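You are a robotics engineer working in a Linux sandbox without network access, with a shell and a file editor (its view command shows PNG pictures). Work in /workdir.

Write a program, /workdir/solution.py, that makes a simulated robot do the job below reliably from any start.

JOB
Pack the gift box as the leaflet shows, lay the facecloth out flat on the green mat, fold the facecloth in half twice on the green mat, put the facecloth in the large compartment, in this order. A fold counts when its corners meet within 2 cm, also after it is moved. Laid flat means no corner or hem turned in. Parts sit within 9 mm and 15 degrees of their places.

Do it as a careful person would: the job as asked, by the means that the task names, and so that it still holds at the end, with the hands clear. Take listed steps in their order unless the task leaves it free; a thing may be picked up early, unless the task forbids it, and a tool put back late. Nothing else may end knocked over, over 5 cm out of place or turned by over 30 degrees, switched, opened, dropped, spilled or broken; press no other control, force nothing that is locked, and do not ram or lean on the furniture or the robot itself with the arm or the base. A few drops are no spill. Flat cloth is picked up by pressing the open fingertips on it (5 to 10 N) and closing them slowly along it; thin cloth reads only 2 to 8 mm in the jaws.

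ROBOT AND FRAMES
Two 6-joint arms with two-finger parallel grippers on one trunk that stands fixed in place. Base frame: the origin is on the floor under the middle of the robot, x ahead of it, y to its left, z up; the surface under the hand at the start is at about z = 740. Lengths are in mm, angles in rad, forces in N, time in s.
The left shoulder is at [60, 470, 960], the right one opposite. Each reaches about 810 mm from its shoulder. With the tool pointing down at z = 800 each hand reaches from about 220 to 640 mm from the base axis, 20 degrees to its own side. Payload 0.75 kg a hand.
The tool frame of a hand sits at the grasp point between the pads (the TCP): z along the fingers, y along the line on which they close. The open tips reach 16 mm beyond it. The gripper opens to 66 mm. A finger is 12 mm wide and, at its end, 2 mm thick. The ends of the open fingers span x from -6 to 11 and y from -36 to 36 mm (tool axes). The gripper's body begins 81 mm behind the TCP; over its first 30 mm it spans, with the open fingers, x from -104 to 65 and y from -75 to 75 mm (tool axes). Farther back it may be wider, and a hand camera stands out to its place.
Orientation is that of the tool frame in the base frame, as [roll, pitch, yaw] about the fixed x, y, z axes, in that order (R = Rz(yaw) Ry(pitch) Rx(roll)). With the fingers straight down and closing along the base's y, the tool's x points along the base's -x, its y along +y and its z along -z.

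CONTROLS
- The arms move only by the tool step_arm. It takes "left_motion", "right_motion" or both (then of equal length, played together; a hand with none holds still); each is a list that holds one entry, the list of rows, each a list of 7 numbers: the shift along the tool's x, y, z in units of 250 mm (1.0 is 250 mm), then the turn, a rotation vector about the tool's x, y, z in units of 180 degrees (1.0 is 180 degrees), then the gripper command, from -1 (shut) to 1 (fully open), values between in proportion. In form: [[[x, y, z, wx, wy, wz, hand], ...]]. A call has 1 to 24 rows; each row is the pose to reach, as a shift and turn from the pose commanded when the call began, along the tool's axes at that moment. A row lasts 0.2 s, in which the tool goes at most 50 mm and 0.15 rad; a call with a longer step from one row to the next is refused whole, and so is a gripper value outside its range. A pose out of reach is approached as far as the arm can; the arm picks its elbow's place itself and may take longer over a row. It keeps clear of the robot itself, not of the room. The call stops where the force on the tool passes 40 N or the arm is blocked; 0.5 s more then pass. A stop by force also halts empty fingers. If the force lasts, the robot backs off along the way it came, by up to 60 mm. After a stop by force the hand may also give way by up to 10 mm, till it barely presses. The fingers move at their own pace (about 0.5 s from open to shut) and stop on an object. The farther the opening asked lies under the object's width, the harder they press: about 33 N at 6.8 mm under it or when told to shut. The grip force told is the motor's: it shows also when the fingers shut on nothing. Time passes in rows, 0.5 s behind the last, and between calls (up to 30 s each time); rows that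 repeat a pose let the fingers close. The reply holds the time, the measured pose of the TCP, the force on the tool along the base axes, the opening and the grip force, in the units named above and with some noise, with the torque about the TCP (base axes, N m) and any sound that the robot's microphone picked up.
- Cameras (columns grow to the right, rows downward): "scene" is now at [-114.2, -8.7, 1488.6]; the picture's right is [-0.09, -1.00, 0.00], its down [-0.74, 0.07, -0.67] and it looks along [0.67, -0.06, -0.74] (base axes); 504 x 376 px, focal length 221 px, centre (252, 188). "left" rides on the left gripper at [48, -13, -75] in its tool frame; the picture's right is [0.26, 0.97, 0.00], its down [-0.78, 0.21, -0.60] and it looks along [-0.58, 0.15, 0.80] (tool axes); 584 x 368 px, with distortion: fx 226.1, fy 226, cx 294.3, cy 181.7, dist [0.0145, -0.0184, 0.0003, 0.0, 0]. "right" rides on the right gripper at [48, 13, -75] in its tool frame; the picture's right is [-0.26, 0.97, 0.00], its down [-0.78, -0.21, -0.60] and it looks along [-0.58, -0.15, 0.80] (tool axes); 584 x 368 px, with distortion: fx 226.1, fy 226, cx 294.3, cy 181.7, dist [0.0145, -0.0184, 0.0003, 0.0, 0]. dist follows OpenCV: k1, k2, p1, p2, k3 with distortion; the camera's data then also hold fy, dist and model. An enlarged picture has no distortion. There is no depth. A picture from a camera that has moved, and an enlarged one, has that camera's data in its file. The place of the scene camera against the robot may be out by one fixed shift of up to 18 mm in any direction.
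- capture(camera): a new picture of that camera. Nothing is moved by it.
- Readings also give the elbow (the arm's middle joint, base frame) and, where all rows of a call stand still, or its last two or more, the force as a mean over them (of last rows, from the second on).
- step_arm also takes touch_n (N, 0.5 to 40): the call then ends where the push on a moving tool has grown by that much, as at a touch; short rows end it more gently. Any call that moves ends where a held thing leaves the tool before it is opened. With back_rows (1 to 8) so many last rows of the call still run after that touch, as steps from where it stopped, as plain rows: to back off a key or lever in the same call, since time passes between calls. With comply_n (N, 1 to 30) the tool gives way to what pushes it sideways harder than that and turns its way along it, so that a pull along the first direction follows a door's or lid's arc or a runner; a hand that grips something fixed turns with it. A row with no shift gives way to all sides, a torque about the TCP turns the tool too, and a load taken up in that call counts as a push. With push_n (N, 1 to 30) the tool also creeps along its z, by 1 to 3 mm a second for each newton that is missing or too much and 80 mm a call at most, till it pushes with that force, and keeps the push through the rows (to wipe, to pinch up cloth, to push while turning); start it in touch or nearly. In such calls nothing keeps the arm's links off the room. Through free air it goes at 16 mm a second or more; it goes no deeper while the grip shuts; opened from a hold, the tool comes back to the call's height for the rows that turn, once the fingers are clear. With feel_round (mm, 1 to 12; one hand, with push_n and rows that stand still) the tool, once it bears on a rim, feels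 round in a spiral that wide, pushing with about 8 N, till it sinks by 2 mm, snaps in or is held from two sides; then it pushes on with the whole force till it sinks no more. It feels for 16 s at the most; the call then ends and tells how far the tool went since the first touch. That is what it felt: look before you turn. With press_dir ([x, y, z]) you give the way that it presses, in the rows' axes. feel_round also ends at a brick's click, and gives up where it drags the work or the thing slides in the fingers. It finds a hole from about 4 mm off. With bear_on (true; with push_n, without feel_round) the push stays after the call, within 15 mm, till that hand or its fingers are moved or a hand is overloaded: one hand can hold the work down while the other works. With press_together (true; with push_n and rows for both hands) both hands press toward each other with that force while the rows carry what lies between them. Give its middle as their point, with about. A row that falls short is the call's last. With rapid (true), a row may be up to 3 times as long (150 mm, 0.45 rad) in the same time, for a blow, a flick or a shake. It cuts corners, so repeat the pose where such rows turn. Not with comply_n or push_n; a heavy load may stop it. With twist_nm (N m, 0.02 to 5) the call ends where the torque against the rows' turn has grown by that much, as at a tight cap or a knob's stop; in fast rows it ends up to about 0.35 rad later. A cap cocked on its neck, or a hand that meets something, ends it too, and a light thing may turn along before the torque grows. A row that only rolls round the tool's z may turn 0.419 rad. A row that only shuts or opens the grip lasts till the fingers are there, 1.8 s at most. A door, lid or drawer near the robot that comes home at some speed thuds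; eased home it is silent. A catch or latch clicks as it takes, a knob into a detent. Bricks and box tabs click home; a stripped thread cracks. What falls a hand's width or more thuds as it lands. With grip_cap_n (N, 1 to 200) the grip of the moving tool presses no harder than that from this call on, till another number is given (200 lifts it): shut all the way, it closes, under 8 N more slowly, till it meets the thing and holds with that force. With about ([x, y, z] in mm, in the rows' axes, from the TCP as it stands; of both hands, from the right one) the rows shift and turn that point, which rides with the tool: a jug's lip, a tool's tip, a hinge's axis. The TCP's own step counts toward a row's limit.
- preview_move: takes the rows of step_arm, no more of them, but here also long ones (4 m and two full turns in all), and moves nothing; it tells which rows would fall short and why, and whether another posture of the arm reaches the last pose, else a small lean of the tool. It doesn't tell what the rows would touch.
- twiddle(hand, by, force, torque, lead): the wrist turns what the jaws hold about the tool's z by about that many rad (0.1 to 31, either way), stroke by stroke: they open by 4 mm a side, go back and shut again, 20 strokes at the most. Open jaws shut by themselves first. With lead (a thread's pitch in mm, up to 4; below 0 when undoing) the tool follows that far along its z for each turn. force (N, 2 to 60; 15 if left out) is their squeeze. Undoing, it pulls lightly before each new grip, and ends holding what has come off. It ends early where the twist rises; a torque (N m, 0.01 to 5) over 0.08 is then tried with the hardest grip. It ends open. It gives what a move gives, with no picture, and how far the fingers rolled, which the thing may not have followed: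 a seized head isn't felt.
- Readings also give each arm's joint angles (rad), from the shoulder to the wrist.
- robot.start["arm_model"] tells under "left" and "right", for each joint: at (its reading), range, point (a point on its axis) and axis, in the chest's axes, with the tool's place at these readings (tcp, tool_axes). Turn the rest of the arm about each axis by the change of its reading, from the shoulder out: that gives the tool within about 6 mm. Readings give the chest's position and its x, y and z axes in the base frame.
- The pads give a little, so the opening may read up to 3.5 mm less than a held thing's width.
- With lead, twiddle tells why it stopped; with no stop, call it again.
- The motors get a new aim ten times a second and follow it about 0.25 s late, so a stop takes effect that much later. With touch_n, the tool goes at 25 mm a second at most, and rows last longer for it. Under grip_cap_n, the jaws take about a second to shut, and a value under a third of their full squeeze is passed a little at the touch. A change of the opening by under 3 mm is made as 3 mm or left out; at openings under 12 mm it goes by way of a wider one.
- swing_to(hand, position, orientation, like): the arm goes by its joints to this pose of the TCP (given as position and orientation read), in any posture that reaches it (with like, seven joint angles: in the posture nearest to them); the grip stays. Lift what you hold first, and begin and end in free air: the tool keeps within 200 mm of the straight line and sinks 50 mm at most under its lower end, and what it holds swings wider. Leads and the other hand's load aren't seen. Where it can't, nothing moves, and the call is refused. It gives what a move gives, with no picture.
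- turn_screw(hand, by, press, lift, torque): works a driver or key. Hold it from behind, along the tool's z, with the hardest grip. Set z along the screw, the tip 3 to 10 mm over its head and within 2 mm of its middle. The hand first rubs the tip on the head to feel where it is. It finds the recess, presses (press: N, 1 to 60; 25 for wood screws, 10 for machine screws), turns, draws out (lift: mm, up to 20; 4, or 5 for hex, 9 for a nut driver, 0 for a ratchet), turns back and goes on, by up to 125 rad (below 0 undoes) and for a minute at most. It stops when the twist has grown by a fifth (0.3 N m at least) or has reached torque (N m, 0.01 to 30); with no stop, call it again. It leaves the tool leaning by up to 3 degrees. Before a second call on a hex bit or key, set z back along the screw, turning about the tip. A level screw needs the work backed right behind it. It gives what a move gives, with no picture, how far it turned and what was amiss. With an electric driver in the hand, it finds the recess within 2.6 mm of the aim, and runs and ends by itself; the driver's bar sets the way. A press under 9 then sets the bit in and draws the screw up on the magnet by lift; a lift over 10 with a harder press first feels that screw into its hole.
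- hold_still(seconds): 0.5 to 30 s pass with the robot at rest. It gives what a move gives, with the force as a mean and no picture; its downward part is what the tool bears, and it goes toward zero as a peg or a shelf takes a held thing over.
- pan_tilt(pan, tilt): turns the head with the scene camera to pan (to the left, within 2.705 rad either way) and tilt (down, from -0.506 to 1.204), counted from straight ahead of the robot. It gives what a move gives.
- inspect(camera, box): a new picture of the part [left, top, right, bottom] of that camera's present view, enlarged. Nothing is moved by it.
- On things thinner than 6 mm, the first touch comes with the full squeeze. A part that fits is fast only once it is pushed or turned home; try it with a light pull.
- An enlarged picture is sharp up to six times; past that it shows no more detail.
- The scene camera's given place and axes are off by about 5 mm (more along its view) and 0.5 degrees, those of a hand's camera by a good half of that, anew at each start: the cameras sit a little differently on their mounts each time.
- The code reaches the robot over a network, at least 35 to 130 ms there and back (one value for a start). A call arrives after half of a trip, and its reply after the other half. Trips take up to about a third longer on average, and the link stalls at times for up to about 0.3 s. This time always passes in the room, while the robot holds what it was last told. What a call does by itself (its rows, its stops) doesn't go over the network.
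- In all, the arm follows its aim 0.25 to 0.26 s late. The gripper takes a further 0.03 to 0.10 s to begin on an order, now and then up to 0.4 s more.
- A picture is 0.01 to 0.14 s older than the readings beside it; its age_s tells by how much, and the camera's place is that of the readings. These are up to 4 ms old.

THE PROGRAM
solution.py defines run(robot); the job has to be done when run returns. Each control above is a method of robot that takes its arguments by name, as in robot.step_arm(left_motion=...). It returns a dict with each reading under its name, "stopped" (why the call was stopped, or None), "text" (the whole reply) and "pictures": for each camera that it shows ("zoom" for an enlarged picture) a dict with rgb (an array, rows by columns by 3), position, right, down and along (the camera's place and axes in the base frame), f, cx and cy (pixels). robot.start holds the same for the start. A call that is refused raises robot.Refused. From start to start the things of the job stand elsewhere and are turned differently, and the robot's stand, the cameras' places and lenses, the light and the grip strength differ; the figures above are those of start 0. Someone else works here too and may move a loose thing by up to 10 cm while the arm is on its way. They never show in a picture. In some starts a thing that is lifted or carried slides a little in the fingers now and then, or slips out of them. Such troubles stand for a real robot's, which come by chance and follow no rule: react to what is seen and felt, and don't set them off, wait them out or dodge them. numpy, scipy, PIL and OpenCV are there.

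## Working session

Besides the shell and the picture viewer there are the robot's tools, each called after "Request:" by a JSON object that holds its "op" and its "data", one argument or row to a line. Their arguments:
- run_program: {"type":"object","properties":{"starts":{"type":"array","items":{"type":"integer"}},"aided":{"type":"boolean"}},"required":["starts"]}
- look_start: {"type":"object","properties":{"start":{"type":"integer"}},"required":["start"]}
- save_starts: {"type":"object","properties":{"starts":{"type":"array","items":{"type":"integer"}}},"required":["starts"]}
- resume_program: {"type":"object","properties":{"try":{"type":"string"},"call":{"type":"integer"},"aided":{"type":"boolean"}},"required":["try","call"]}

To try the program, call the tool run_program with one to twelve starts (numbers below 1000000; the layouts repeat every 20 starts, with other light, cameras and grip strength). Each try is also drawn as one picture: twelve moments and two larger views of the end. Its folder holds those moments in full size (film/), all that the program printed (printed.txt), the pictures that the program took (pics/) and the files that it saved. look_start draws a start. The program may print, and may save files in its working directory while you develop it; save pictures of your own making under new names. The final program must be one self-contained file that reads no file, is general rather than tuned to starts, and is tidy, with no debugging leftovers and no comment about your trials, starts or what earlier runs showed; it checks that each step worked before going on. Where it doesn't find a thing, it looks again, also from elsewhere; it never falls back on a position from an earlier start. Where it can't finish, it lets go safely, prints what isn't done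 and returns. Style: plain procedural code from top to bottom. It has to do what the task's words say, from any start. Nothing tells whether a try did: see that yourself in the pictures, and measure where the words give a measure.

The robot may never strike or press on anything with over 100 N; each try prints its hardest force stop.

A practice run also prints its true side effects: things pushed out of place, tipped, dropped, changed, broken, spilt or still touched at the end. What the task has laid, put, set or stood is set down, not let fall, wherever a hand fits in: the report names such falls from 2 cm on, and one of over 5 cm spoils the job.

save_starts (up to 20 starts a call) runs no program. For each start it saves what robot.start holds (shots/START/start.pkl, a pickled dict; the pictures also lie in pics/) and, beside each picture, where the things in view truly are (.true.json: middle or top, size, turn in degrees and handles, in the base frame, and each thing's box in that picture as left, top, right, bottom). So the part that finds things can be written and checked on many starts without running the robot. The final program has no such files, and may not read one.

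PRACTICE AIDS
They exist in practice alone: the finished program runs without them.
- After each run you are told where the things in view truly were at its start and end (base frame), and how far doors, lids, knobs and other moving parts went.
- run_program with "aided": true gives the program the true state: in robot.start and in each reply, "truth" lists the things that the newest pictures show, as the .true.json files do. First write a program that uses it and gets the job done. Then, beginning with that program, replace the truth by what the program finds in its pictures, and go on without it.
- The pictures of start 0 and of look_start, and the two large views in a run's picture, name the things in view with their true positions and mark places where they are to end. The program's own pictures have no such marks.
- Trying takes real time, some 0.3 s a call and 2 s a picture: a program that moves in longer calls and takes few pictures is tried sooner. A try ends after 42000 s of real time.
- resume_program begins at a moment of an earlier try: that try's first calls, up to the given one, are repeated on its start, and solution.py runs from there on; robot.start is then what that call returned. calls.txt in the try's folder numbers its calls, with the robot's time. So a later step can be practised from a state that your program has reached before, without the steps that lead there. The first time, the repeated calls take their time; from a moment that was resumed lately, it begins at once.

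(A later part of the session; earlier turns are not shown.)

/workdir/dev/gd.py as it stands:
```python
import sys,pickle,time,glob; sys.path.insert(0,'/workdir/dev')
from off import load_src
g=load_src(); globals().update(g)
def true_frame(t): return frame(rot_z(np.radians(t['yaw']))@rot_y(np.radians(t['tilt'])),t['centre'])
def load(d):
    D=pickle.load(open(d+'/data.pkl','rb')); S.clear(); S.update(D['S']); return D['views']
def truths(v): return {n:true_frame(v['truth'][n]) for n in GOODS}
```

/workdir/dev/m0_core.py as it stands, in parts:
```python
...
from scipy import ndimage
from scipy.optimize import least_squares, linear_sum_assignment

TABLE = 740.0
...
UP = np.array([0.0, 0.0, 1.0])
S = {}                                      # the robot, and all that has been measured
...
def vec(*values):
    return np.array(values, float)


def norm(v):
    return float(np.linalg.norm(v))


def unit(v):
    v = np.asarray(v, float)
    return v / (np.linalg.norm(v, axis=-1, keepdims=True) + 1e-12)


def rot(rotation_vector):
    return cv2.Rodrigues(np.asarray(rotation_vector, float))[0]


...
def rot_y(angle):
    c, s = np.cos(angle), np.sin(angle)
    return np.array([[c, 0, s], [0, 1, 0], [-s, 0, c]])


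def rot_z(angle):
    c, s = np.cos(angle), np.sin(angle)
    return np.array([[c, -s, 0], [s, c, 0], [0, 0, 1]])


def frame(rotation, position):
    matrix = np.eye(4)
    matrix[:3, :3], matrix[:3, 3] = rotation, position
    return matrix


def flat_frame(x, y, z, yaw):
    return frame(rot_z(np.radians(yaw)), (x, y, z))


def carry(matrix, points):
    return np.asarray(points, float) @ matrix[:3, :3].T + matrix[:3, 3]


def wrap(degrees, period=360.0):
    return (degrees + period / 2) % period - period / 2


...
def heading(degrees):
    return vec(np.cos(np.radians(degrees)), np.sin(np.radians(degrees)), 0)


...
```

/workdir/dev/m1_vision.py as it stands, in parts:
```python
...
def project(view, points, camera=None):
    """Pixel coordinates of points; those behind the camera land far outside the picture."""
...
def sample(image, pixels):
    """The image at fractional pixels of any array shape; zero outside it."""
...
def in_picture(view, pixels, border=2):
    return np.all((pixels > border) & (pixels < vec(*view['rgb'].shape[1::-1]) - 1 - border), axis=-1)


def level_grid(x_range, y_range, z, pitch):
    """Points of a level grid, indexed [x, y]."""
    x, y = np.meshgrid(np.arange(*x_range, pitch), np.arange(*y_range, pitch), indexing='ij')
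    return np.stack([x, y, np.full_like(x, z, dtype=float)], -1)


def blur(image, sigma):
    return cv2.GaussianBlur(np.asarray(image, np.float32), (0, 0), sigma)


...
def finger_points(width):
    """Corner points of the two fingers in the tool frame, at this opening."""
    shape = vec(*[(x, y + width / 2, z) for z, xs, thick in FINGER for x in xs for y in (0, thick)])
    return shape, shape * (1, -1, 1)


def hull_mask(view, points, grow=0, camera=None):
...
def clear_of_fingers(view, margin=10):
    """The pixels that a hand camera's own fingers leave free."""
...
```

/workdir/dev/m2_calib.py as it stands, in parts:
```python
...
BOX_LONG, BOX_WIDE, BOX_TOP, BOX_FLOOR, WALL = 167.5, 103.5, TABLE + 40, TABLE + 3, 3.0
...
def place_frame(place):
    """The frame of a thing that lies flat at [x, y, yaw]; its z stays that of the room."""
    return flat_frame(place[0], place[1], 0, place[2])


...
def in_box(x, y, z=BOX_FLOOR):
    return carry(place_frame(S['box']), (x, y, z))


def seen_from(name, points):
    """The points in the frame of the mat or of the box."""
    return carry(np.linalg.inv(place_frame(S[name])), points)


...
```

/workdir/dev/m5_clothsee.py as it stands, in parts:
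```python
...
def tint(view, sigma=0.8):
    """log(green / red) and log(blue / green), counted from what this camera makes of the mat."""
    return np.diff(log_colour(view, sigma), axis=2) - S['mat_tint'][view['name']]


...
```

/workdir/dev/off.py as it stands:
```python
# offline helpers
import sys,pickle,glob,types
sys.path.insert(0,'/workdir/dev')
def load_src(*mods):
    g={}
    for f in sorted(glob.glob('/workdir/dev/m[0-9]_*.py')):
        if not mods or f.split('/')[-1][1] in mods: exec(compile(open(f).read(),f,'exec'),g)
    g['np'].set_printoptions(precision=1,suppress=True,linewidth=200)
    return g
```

View /workdir/v/a.png

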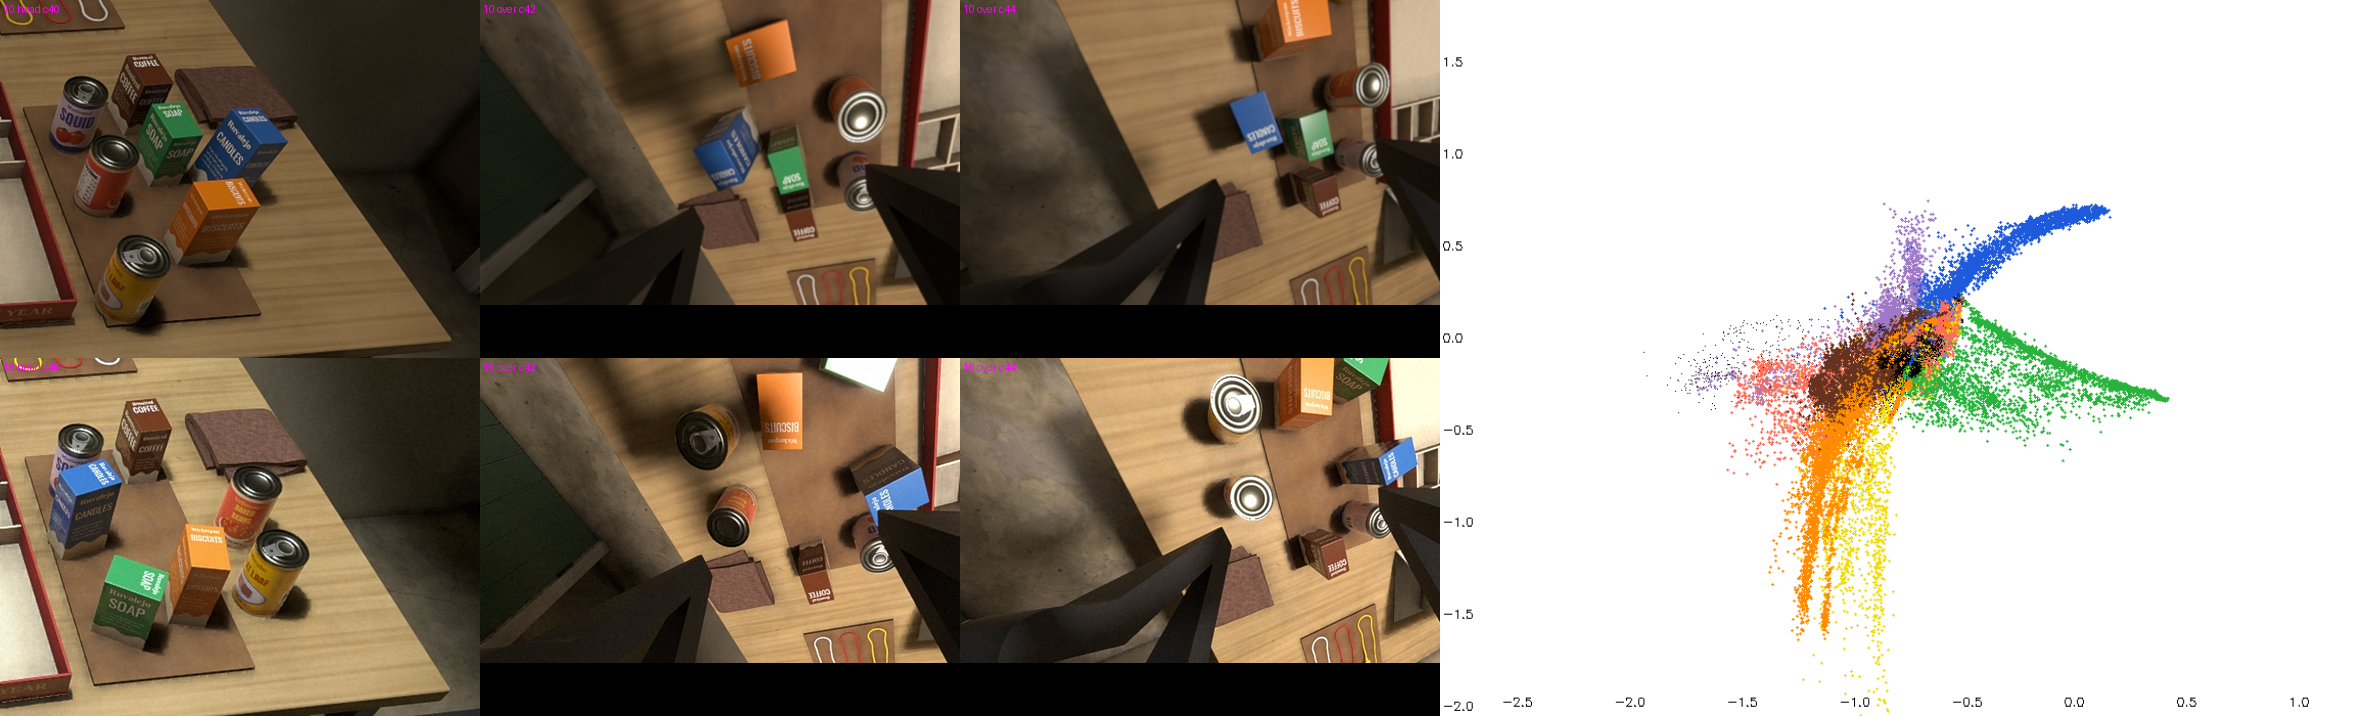

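```bash
cd /workdir; sed -i 's/^from scipy.optimize import least_squares, linear_sum_assignment/from scipy.spatial.transform import Rotation/' dev/m0_core.py; grep -n "least_squares\|linear_sum" dev/m*.py; cat > dev/m3_goodsee.py <<'E'


# ---------------------------------------------------------------- seeing the goods

GOODS = {                                   # in the leaflet's order; colours are (hue, its spread, least saturation)
    'squid can': dict(size=vec(53, 53, 88), cell=(132.5, 67.7), colour=(135, 35, 0.12)),
    'meat loaf can': dict(size=vec(53, 53, 88), cell=(132.5, 0), colour=(-103, 7, 0.7)),
    'bean can': dict(size=vec(53, 53, 88), cell=(132.5, -67.7), colour=(-148, 11, 0.75)),
    'soap pack': dict(size=vec(38, 56, 88), cell=(65, 76.1), colour=(-40, 28, 0.25)),
    'candle pack': dict(size=vec(38, 56, 110), cell=(65, 25.4), colour=(45, 25, 0.12)),
    'coffee pack': dict(size=vec(38, 56, 90), cell=(65, -25.4), colour=(-147, 11, 0.52)),
    'biscuit pack': dict(size=vec(38, 56, 100), cell=(65, -76.1), colour=(-119, 9, 0.75))}
WHITE = vec(-0.55, 0.15)                    # its tint, counted from the mat's
GROUND = TABLE + 3                          # goods stand on the table or on a board 6 mm thick
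RESTING = np.r_[6, 6, 3, np.radians([3, 3, 10])]   # doubt about a roughly found good: shift and turn
DICE = np.random.default_rng(0)


def is_can(name):
    return name.endswith(' can')


def cell_frame(name, turn=90.0):
    """The frame of a good that stands in its cell; a good's frame lies in its middle, with z toward its top."""
    return flat_frame(*in_box(*GOODS[name]['cell'], BOX_FLOOR + GOODS[name]['size'][2] / 2), S['box'][2] + turn)


def distance_to_block(local, half):
    beyond = abs(local) - half
    return np.linalg.norm(np.maximum(beyond, 0), axis=-1) + np.minimum(beyond.max(axis=-1), 0)


def distance_to_good(name, place, points):
    """How far the points lie outside a good at this place; negative inside it."""
    local, half = (points - place[:3, 3]) @ place[:3, :3], GOODS[name]['size'] / 2
    if is_can(name):
        local, half = np.stack([np.hypot(local[..., 0], local[..., 1]), local[..., 2]], axis=-1), half[1:]
    return distance_to_block(local, half)


def good_corners(name, place):
    """Points that span a good at this place."""
    rim = [heading(angle)[:2] / 2 for angle in range(0, 360, 30)] if is_can(name) else list(itertools.product((-0.5, 0.5), repeat=2))
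    return carry(place, vec(*[(x, y, z) for x, y in rim for z in (-0.5, 0.5)]) * GOODS[name]['size'])


def good_edges(name, distance):
    """A good's edges as rows of (point, direction, normal of one face, of the other); a can is seen from along its x."""
    half, axes, rows = GOODS[name]['size'] / 2, np.eye(3), []
    if is_can(name):
        graze = np.degrees(np.arccos(half[0] / max(distance, half[0])))
        rows += [(half[0] * heading(angle) + end * half[2] * UP, heading(angle + 90), heading(angle), end * UP)
                 for angle in range(0, 360, 12) for end in (-1, 1)]
        rows += [(half[0] * heading(side * graze) + z * UP, UP, axes[0], axes[0]) for side in (-1, 1) for z in np.linspace(-38, 38, 13)]
    else:
        for k, u, v in itertools.product(range(3), (-1, 1), (-1, 1)):
            first, second = u * axes[k - 1], v * axes[k - 2]
            rows += [((first + second) * half + s * axes[k], axes[k], first, second)
                     for s in np.linspace(4 - half[k], half[k] - 4, int(half[k] / 3.3))]
    return np.array(rows).transpose(1, 0, 2)


def edge_field(view, sigma):
    """The picture's edges at an even contrast, as cosine and sine of twice their angle, spread over sigma pixels."""
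    if ('edges', sigma) not in view:
        down, across = np.gradient(blur(view['rgb'], 0.8), axis=(0, 1))
        xx, yy, xy = (product.sum(axis=2) for product in (across * across, down * down, across * down))
        field = np.dstack([yy - xx, -2 * xy]) / (blur(xx + yy, 2.5) + 4)[..., None]
        view['edges', sigma] = blur(field, sigma) * np.hypot(sigma, 0.8) / 2.6
    return view['edges', sigma]


def label_colour(view, name):
    """From 0 to 1: how well each pixel has the colour of this good's label."""
    if name not in view:
        hue, spread, least = GOODS[name]['colour']
        a, b = np.moveaxis(tint(view) - WHITE, 2, 0)
        view[name] = np.exp(-(wrap(np.degrees(np.arctan2(b, a)) - hue) / spread) ** 2 / 2) * np.clip((np.hypot(a, b) - least) / 0.16 + 0.5, 0, 1)
    return view[name]


def screens(view, name):
    """For each pixel, how far off (on the level) the hand or another good hides this one."""
    eye, nearest = view['frame'][:3, 3], np.where(clear_of_fingers(view, 4), 9999.0, 0.0)
    for other, place in S['goods'].items():
        if other != name:
            hidden = hull_mask(view, good_corners(other, place), 1)
            nearest[hidden] = np.minimum(nearest[hidden], norm((place[:3, 3] - eye)[:2]))
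    for part in view.get('hand', ()):
        nearest[hull_mask(view, part, 2)] = 0
    return nearest


def in_sight(view, screen, places, points):
    """Pixels of these points of goods at the places, and whether nothing else hides them."""
    pixels, away = project(view, points), np.linalg.norm((places[:, :3, 3] - view['frame'][:3, 3])[:, None, :2], axis=-1)
    local = seen_from('box', points)
    sunk = (abs(local[..., 0] - 98) < 70) & (abs(local[..., 1]) < BOX_WIDE) & (local[..., 2] < BOX_TOP - 4)
    return pixels, in_picture(view, pixels) & (sample(screen, pixels) > away) & ~sunk


def spread_out(places, points):
    return points @ places[:, :3, :3].transpose(0, 2, 1) + places[:, None, :3, 3]


def edge_score(name, places, views, hiding, sigma):
    """For each of many places: how well the good's visible edges would lie on edges of the views (about 0 to 1)."""
    total, count, places = 0, 0, places.copy()
    for view, screen in zip(views, hiding):
        eye = view['frame'][:3, 3]
        aside = np.cross(places[:, :3, 2], eye - places[:, :3, 3])
        if is_can(name):
            places[:, :3, 1] = unit(aside)
            places[:, :3, 0] = np.cross(places[:, :3, 1], places[:, :3, 2])
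        points, directions, first, second = good_edges(name, np.linalg.norm(aside, axis=1).mean())
        gaze = np.einsum('nij,ni->nj', places[:, :3, :3], eye - places[:, :3, 3])[:, None] - points
        pixels, seen = in_sight(view, screen, places, spread_out(places, points))
        seen &= np.maximum((gaze * first).sum(axis=-1), (gaze * second).sum(axis=-1)) > 0
        x, y = np.moveaxis(unit(project(view, spread_out(places, points + directions)) - pixels), 2, 0)
        field = sample(edge_field(view, sigma), pixels)
        total, count = total + ((field[..., 0] * (x * x - y * y) + field[..., 1] * 2 * x * y) * seen).sum(axis=1), count + seen.sum(axis=1)
    return total / (count + 15)


def colour_score(name, places, views, hiding):
    """For each of many places: how much of the good's label, which stops short of its foot, would show its colour."""
    heights = (-0.35, -0.2, -0.05) if is_can(name) else (-0.15, 0.05, 0.25, 0.45)
    points = vec(*itertools.product((-0.3, 0, 0.3), (-0.3, 0, 0.3), heights)) * GOODS[name]['size']
    total = count = 0
    for view, screen in zip(views, hiding):
        pixels, seen = in_sight(view, screen, places, spread_out(places, points))
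        total, count = total + (sample(label_colour(view, name), pixels) * seen).sum(axis=1), count + seen.sum(axis=1)
    return total / (count + 4)


def fit_good(name, place, views, doubt):
    """The place near this one at which the good's edges fit the views best, and that fit's score."""
    def places(changes):
        result = np.tile(place, (len(changes), 1, 1))
        result[:, :3, :3] = Rotation.from_rotvec(changes[:, 3:] * doubt[3:]).as_matrix() @ place[:3, :3]
        result[:, :3, 3] += changes[:, :3] * doubt[:3]
        return result

    hiding, best, scatter = [screens(view, name) for view in views], np.zeros(6), np.eye(6)
    for sigma in (4, 4, 2.5, 2.5, 2.5, 1.5, 1.5, 1.5, 0.8, 0.8, 0.8, 0.8):
        changes = DICE.multivariate_normal(best, scatter, 300)
        scores = edge_score(name, places(changes), views, hiding, sigma) - 0.006 * (changes ** 2).sum(axis=1)
        elite = changes[np.argsort(-scores)[:25]]
        scatter = np.cov(elite.T) * 1.3 + np.outer(elite.mean(axis=0) - best, elite.mean(axis=0) - best) + 1e-4 * np.eye(6)
        best = elite.mean(axis=0)
    return places(best[None])[0], float(edge_score(name, places(best[None]), views, hiding, 1.5)[0])


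def resting_places(name, spots, lying):
    """The good at each of these spots on the table, in every turn: upright, or lying on a side."""
    size = GOODS[name]['size']
    ways = [(np.eye(3), size[2], (0,) if is_can(name) else range(0, 180, 15))]
    if lying:
        ways = [(rot_y(np.pi / 2) @ rot_z(np.pi / 2 * k), size[k], range(0, 360, 15)) for k in range(1 if is_can(name) else 2)]
    turns = np.array([frame(rot_z(np.radians(yaw)) @ turn, (GROUND + height / 2) * UP) for turn, height, yaws in ways for yaw in yaws])
    places = np.repeat(turns[None], len(spots), axis=0)
    places[..., :2, 3] = spots[:, None, :2]
    return places.reshape(-1, 4, 4)


def find_good(name, views, spots):
    """Search the spots for a good, by its colour and then by its edges: (place, score)."""
    hiding, found = [screens(view, name) for view in views], []
    for other, place in S['goods'].items():
        spots = spots[distance_to_good(other, place, spots + 20 * UP) > 14] if other != name else spots
    for lying in (False, True):
        hints = sum(sample(blur(label_colour(view, name), 7), project(view, spots + (30 if lying else 45) * UP)) for view in views)
        places = resting_places(name, spots[np.argsort(-hints)[:220 if lying else 500]], lying)
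        colours = colour_score(name, places, views, hiding)
        chosen = np.argsort(-colours)[:2500]
        places, scores = places[chosen], 0.5 * colours[chosen] + edge_score(name, places[chosen], views, hiding, 4)
        for _ in range(2):
            rough = places[scores.argmax()]
            scores[(np.linalg.norm(places[:, :3, 3] - rough[:3, 3], axis=1) < 12) & (abs(places[:, :3, 1] @ rough[:3, 1]) > 0.9)] = -1
            place, edges = fit_good(name, rough, views, RESTING)
            found.append((edges + 0.5 * colour_score(name, place[None], views, hiding)[0] - 0.05 * lying, place))
    return max(found, key=lambda option: option[0])[::-1]


def goods_region():
    """The corners of the space beside the box in which the goods are looked for."""
    return np.array([in_box(x, y, z) for x in (-190, 190) for y in (-115, -480) for z in (TABLE, TABLE + 110)])


def goods_spots():
    return carry(place_frame(S['box']), level_grid((-200, 200), (-500, -120), TABLE, 5).reshape(-1, 3))
E
cat >> dev/gd.py <<'E'
def err(name,p,t):
    yaw=0 if is_can(name) else np.degrees(np.arccos(min(1,abs(p[:3,1]@t[:3,1]))))
    return '%s y%.0f t%.0f'%(p[:3,3]-t[:3,3],yaw,np.degrees(np.arccos(np.clip(p[:3,2]@t[:3,2],-1,1))))
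def draw(view,goods,k=2):
    im=cv2.resize(view['rgb'][...,::-1],None,fx=k,fy=k,interpolation=cv2.INTER_CUBIC)
    for n,p in goods.items():
        p=p.copy(); eye=view['frame'][:3,3]; a=np.cross(p[:3,2],eye-p[:3,3])
        if is_can(n): p[:3,1]=unit(a); p[:3,0]=np.cross(p[:3,1],p[:3,2])
        pts,_,f,s=good_edges(n,norm(a)); gz=carry(np.linalg.inv(p),eye)-pts
        for q in project(view,carry(p,pts[np.maximum((gz*f).sum(1),(gz*s).sum(1))>0])): cv2.circle(im,tuple(((q+0.5)*k-0.5).round().astype(int).tolist()),1,(255,0,255),-1)
    return im
E
cat > dev/t20.py <<'E'
from gd import *
ims=[]
for d in sorted(glob.glob('/workdir/runs/%s_*'%sys.argv[1])):
    for v in load(d):
        if v['tag']!='head': continue
        view=v['view']; T=truths(v); S['goods']={}; t=time.time(); out={}
        for n in ['candle pack','soap pack','biscuit pack','meat loaf can','squid can','bean can','coffee pack']:
            S['goods'][n],out[n]=find_good(n,[view],goods_spots())
        print(d[-7:],'%.0fs'%(time.time()-t),' | '.join('%s %.2f %s'%(n[:2],out[n],err(n,S['goods'][n],T[n])) for n in GOODS)); ims.append(draw(view,S['goods'],1.5 and 2)); break
cv2.imwrite('/workdir/v/a.png',cv2.resize(np.vstack([np.hstack(ims[:2]),np.hstack(ims[2:4])]),None,fx=0.75,fy=0.75,interpolation=cv2.INTER_AREA))
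E
cd dev; rm -f ../v/a.png; python3 t20.py 025
```

```text
start10 4s sq 0.80 [ 6.  -3.5 -4. ] y0 t6 | me 0.75 [ 3.1 -2.4 -4.7] y0 t0 | be 0.67 [ 6.2 -4.3 -6. ] y0 t2 | so 0.78 [ 4.8 -3.6 -2.9] y0 t1 | ca 0.76 [-0.4  0.1  1.2] y1 t1 | co 0.64 [ 5.  -3.5 -2.7] y0 t1 | bi 0.88 [ 3.2 -3.  -2. ] y1 t1
start13 4s sq 0.82 [ 3.9 -1.9 -2. ] y0 t6 | me 0.72 [ 4.8 -3.2 -5.3] y0 t1 | be 0.58 [ 7.7 -5.4 -6.9] y0 t2 | so 0.65 [ 6.6 -4.4 -4.8] y0 t1 | ca 0.84 [ 2.5 -2.2 -0.3] y1 t1 | co 0.69 [ 8.4 -5.2 -5.7] y0 t1 | bi 0.93 [ 3.3 -3.2 -2.2] y1 t1
start18 4s sq 0.78 [ 4.3 -1.1 -1.5] y0 t6 | me 0.76 [ 4.1 -3.1 -2.6] y0 t1 | be 0.64 [ 4.4 -2.7 -1.7] y0 t2 | so 0.92 [ 3.4 -1.2 -2.2] y3 t1 | ca 0.74 [ 7.2 -2.8 -5.3] y1 t1 | co 0.67 [ 4.8 -2.  -2.1] y1 t1 | bi 0.82 [ 3.9 -2.4 -2.5] y1 t1
_start9 4s sq 0.80 [ 2.2 -1.7 -1.6] y0 t5 | me 0.71 [ 3.1 -2.6 -5. ] y0 t2 | be 0.67 [ 6.1 -4.9 -6. ] y0 t3 | so 0.84 [ 1.1 -1.5  0.5] y1 t1 | ca 0.89 [ 1.6 -2.2 -0.3] y1 t1 | co 0.59 [ 4.3 -3.5 -2.9] y1 t1 | bi 0.73 [-0.8  0.8  2.7] y0 t180
```

View /workdir/v/a.png

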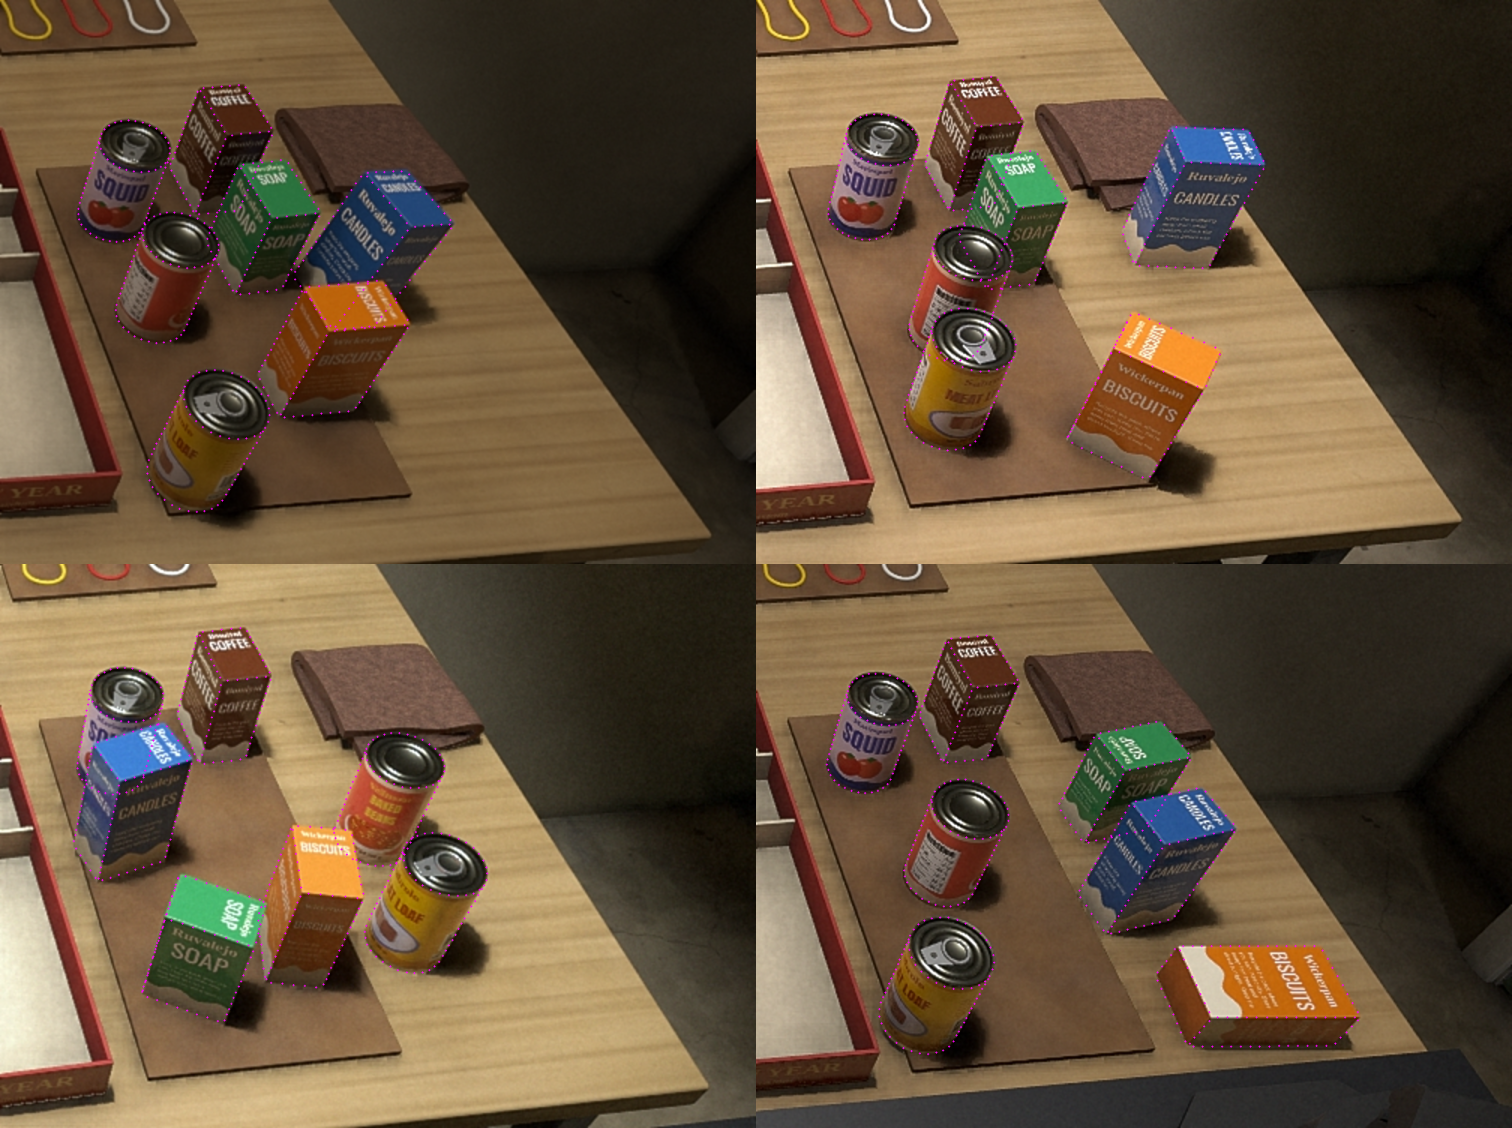

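```bash
cd /workdir; python3 - <<'E'
import re
s=open('dev/m3_goodsee.py').read()
a=s.index('def colour_score'); b=s.index('def fit_good')
s=s[:a]+'''def good_faces(name):
    """Points on a good, the normals there, and whether the label's colour is expected: not on a can's ends or a pack's foot."""
    if is_can(name):
        rows = [(heading(angle) / 2 + z * UP, heading(angle), 1) for angle in range(0, 360, 30) for z in (-0.3, -0.1, 0.1, 0.3)]
        rows += [(heading(angle) / 4 + end * UP / 2, end * UP, -1) for angle in range(0, 360, 60) for end in (-1, 1)]
    else:
        rows = [(heading(angle) / 2 + s * heading(angle + 90) + z * UP, heading(angle), 1 if z > -0.4 else -1)
                for angle in range(0, 360, 90) for s in (-0.35, 0, 0.35) for z in (-0.44, -0.2, 0, 0.2, 0.42)]
        rows += [(heading(angle) / 3 + UP / 2, UP, 1) for angle in range(0, 360, 45)]
    points, normals, signs = map(np.array, zip(*rows))
    return points * GOODS[name]['size'], normals, signs


def gaze_lines(view, places, points):
    """From these points of goods at the places to the camera, in the goods' own axes."""
    return np.einsum('nij,ni->nj', places[:, :3, :3], view['frame'][:3, 3] - places[:, :3, 3])[:, None] - points


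def colour_score(name, places, views, hiding):
    """For each of many places: how much of the good's label would show its colour (about 0 to 1)."""
    points, normals, signs = good_faces(name)
    total = count = 0
    for view, screen in zip(views, hiding):
        pixels, seen = in_sight(view, screen, places, spread_out(places, points))
        seen = seen * np.clip((unit(gaze_lines(view, places, points)) * normals).sum(axis=-1) * 2, 0, 1)
        total, count = total + (sample(label_colour(view, name), pixels) * seen) @ signs, count + seen @ (signs > 0)
    return total / (count + 3)


'''+s[b:]
s=s.replace('''        gaze = np.einsum('nij,ni->nj', places[:, :3, :3], eye - places[:, :3, 3])[:, None] - points
''','''        gaze = gaze_lines(view, places, points)
''').replace('''        eye = view['frame'][:3, 3]
        aside = np.cross(places[:, :3, 2], eye - places[:, :3, 3])''','''        aside = np.cross(places[:, :3, 2], view['frame'][:3, 3] - places[:, :3, 3])''')
open('dev/m3_goodsee.py','w').write(s)
E
cat > dev/t21.py <<'E'
from gd import *
names=list(GOODS); ims=[]; E={}
def rec(k,n,p,t,s): E.setdefault(k,[]).append(np.r_[p[:3,3]-t[:3,3],carry(p,(0,0,-45))-carry(t,(0,0,-45)),s]); return '%s %.2f %s'%(k,s,err(n,p,t))
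for d in sorted(glob.glob('/workdir/runs/%s_*'%sys.argv[1])):
    V=load(d)
    for i,v in enumerate(V):
        view=v['view']
        if v['tag']=='head': head=v
        if v['tag'] not in('hover','abovehead','placed'): continue
        T=truths(v); S['goods']=dict(T); n=min(GOODS,key=lambda n:norm((T[n][:3,3]-v['tools']['right'][:3,3])[:2]))
        jig=lambda s,a: frame(rot(np.radians(DICE.normal(size=3)*a))@T[n][:3,:3],T[n][:3,3]+DICE.normal(size=3)*s)
        if v['tag']=='hover':
            p,s=fit_good(n,jig(3,2),[view],RESTING); o=rec('hover',n,p,T[n],s)
            S['goods']=truths(head); p,s=fit_good(n,jig(3,2),[view,head['view']],RESTING); o+=' || '+rec('both',n,p,T[n],s)
        if v['tag']=='abovehead':
            view['hand']=[carry(v['tools']['right'],f) for f in finger_points(v['widths']['right'])]
            p,s=fit_good(n,jig(2,2),[view,V[i-1]['view']],np.r_[4,4,4,np.radians([4,4,3])]); o=rec('inhand',n,p,T[n],s)
            if norm(E['inhand'][-1][3:5])>2.5: ims+=[cv2.resize(draw(w,{n:p}),(520,360),interpolation=cv2.INTER_AREA) for w in(view,V[i-1]['view'])]
        if v['tag']=='placed':
            p,s=fit_good(n,jig(2,2),[view],RESTING); o=rec('placed',n,p,T[n],s)
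        if len(sys.argv)>2 and sys.argv[2] in o: print(d[-2:],n[:4],o)
for k,e in E.items(): e=np.array(e); print(k,'mean',e.mean(0).round(2),'sd',e.std(0).round(2),'max',abs(e).max(0)[:6],'min score',e[:,6].min().round(2))
if ims: ims=(ims+[ims[0]*0]*4)[:len(ims)+(-len(ims))%4][:12]; cv2.imwrite('/workdir/v/a.png',np.vstack([np.hstack(ims[k:k+4]) for k in range(0,len(ims),4)]))
E
cd dev; python3 t20.py 025 | cut -c1-330 | tail -1;  rm -f ../v/a.png; python3 t21.py 025 inhand
```

```text
_start9 5s sq 0.78 [ 1.8 -1.4 -1.2] y0 t5 | me 0.70 [ 4.  -3.4 -6.6] y0 t2 | be 0.65 [ 4.9 -4.  -4.5] y0 t3 | so 0.86 [-0.1 -0.4  1.8] y1 t1 | ca 0.88 [ 1.6 -2.2 -0.3] y1 t1 | co 0.56 [ 5.1 -4.  -3.7] y1 t1 | bi 0.71 [-0.8  0.8  2.7] y0 t0
10 squi inhand 0.65 [ 1.2  1.2 -0.1] y0 t2
10 meat inhand 0.63 [0.7 0.8 0.4] y0 t1
10 bean inhand 0.61 [0.2 0.7 1.2] y0 t0
10 soap inhand 0.43 [0.5 0.3 0.4] y1 t1
10 cand inhand 0.51 [0.7 0.7 1. ] y1 t2
10 coff inhand 0.48 [1.2 0.1 1.3] y1 t1
10 bisc inhand 0.51 [0.9 0.9 1.5] y0 t1
13 squi inhand 0.57 [ 1.2 -0.4  0.1] y0 t1
13 meat inhand 0.53 [ 1.2  0.5 -0.3] y0 t1
13 bean inhand 0.61 [1.5 0.4 0.8] y0 t1
13 soap inhand 0.53 [ 0.5 -0.   0.9] y0 t0
13 cand inhand 0.57 [0.4 0.6 0.5] y1 t1
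13 coff inhand 0.48 [1.3 0.4 0.7] y1 t1
13 bisc inhand 0.47 [ 0.1  0.5 -0.3] y0 t2
18 squi inhand 0.50 [1.2 1.2 0.2] y0 t1
18 meat inhand 0.60 [ 0.8  0.8 -0.2] y0 t2
18 bean inhand 0.64 [0.6 0.7 0.8] y0 t1
18 soap inhand 0.55 [0.1 0.4 0.9] y1 t0
18 cand inhand 0.58 [-0.   0.8  0.5] y0 t0
18 coff inhand 0.49 [1.3 0.1 1. ] y0 t0
18 bisc inhand 0.47 [1.8 0.4 0.9] y1 t1
t9 squi inhand 0.57 [ 0.3  0.1 -0.1] y0 t1
t9 meat inhand 0.61 [0.1 0.3 0.7] y0 t1
t9 bean inhand 0.63 [-0.4  0.3  0.6] y0 t1
t9 soap inhand 0.54 [0.7 0.2 0.6] y1 t1
t9 cand inhand 0.47 [ 0.7 -0.3  0.2] y1 t0
t9 coff inhand 0.59 [-0.3  0.5  1. ] y1 t1
t9 coff inhand 0.47 [ 0.9 -0.4  0.4] y0 t0
t9 bisc inhand 0.45 [ 1.1 -0.5 -0.1] y1 t1
hover mean [ 0.9  0.1 -0.1  1.3  0.  -0.1  0.6] sd [1.  1.4 1.2 1.7 2.8 1.2 0.1] max [3.2 4.9 3.1 5.6 9.4 3.3] min score 0.5
both mean [ 0.8 -0.2  0.5  1.3 -0.6  0.5  0.6] sd [0.6 0.4 1.  1.1 0.6 1.  0. ] max [2.3 1.1 2.1 4.6 2.4 2.1] min score 0.52
inhand mean [0.7 0.4 0.5 0.6 0.2 0.5 0.5] sd [0.5 0.4 0.5 0.6 0.7 0.5 0.1] max [1.8 1.2 1.5 2.3 1.9 1.5] min score 0.43
placed mean [-0.7  0.4 -0.3 -1.8  0.6 -0.2  0.5] sd [2.1 1.6 1.5 4.1 3.2 1.6 0.1] max [ 5.3  6.3  3.3 10.6 12.4  3.2] min score 0.39
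```

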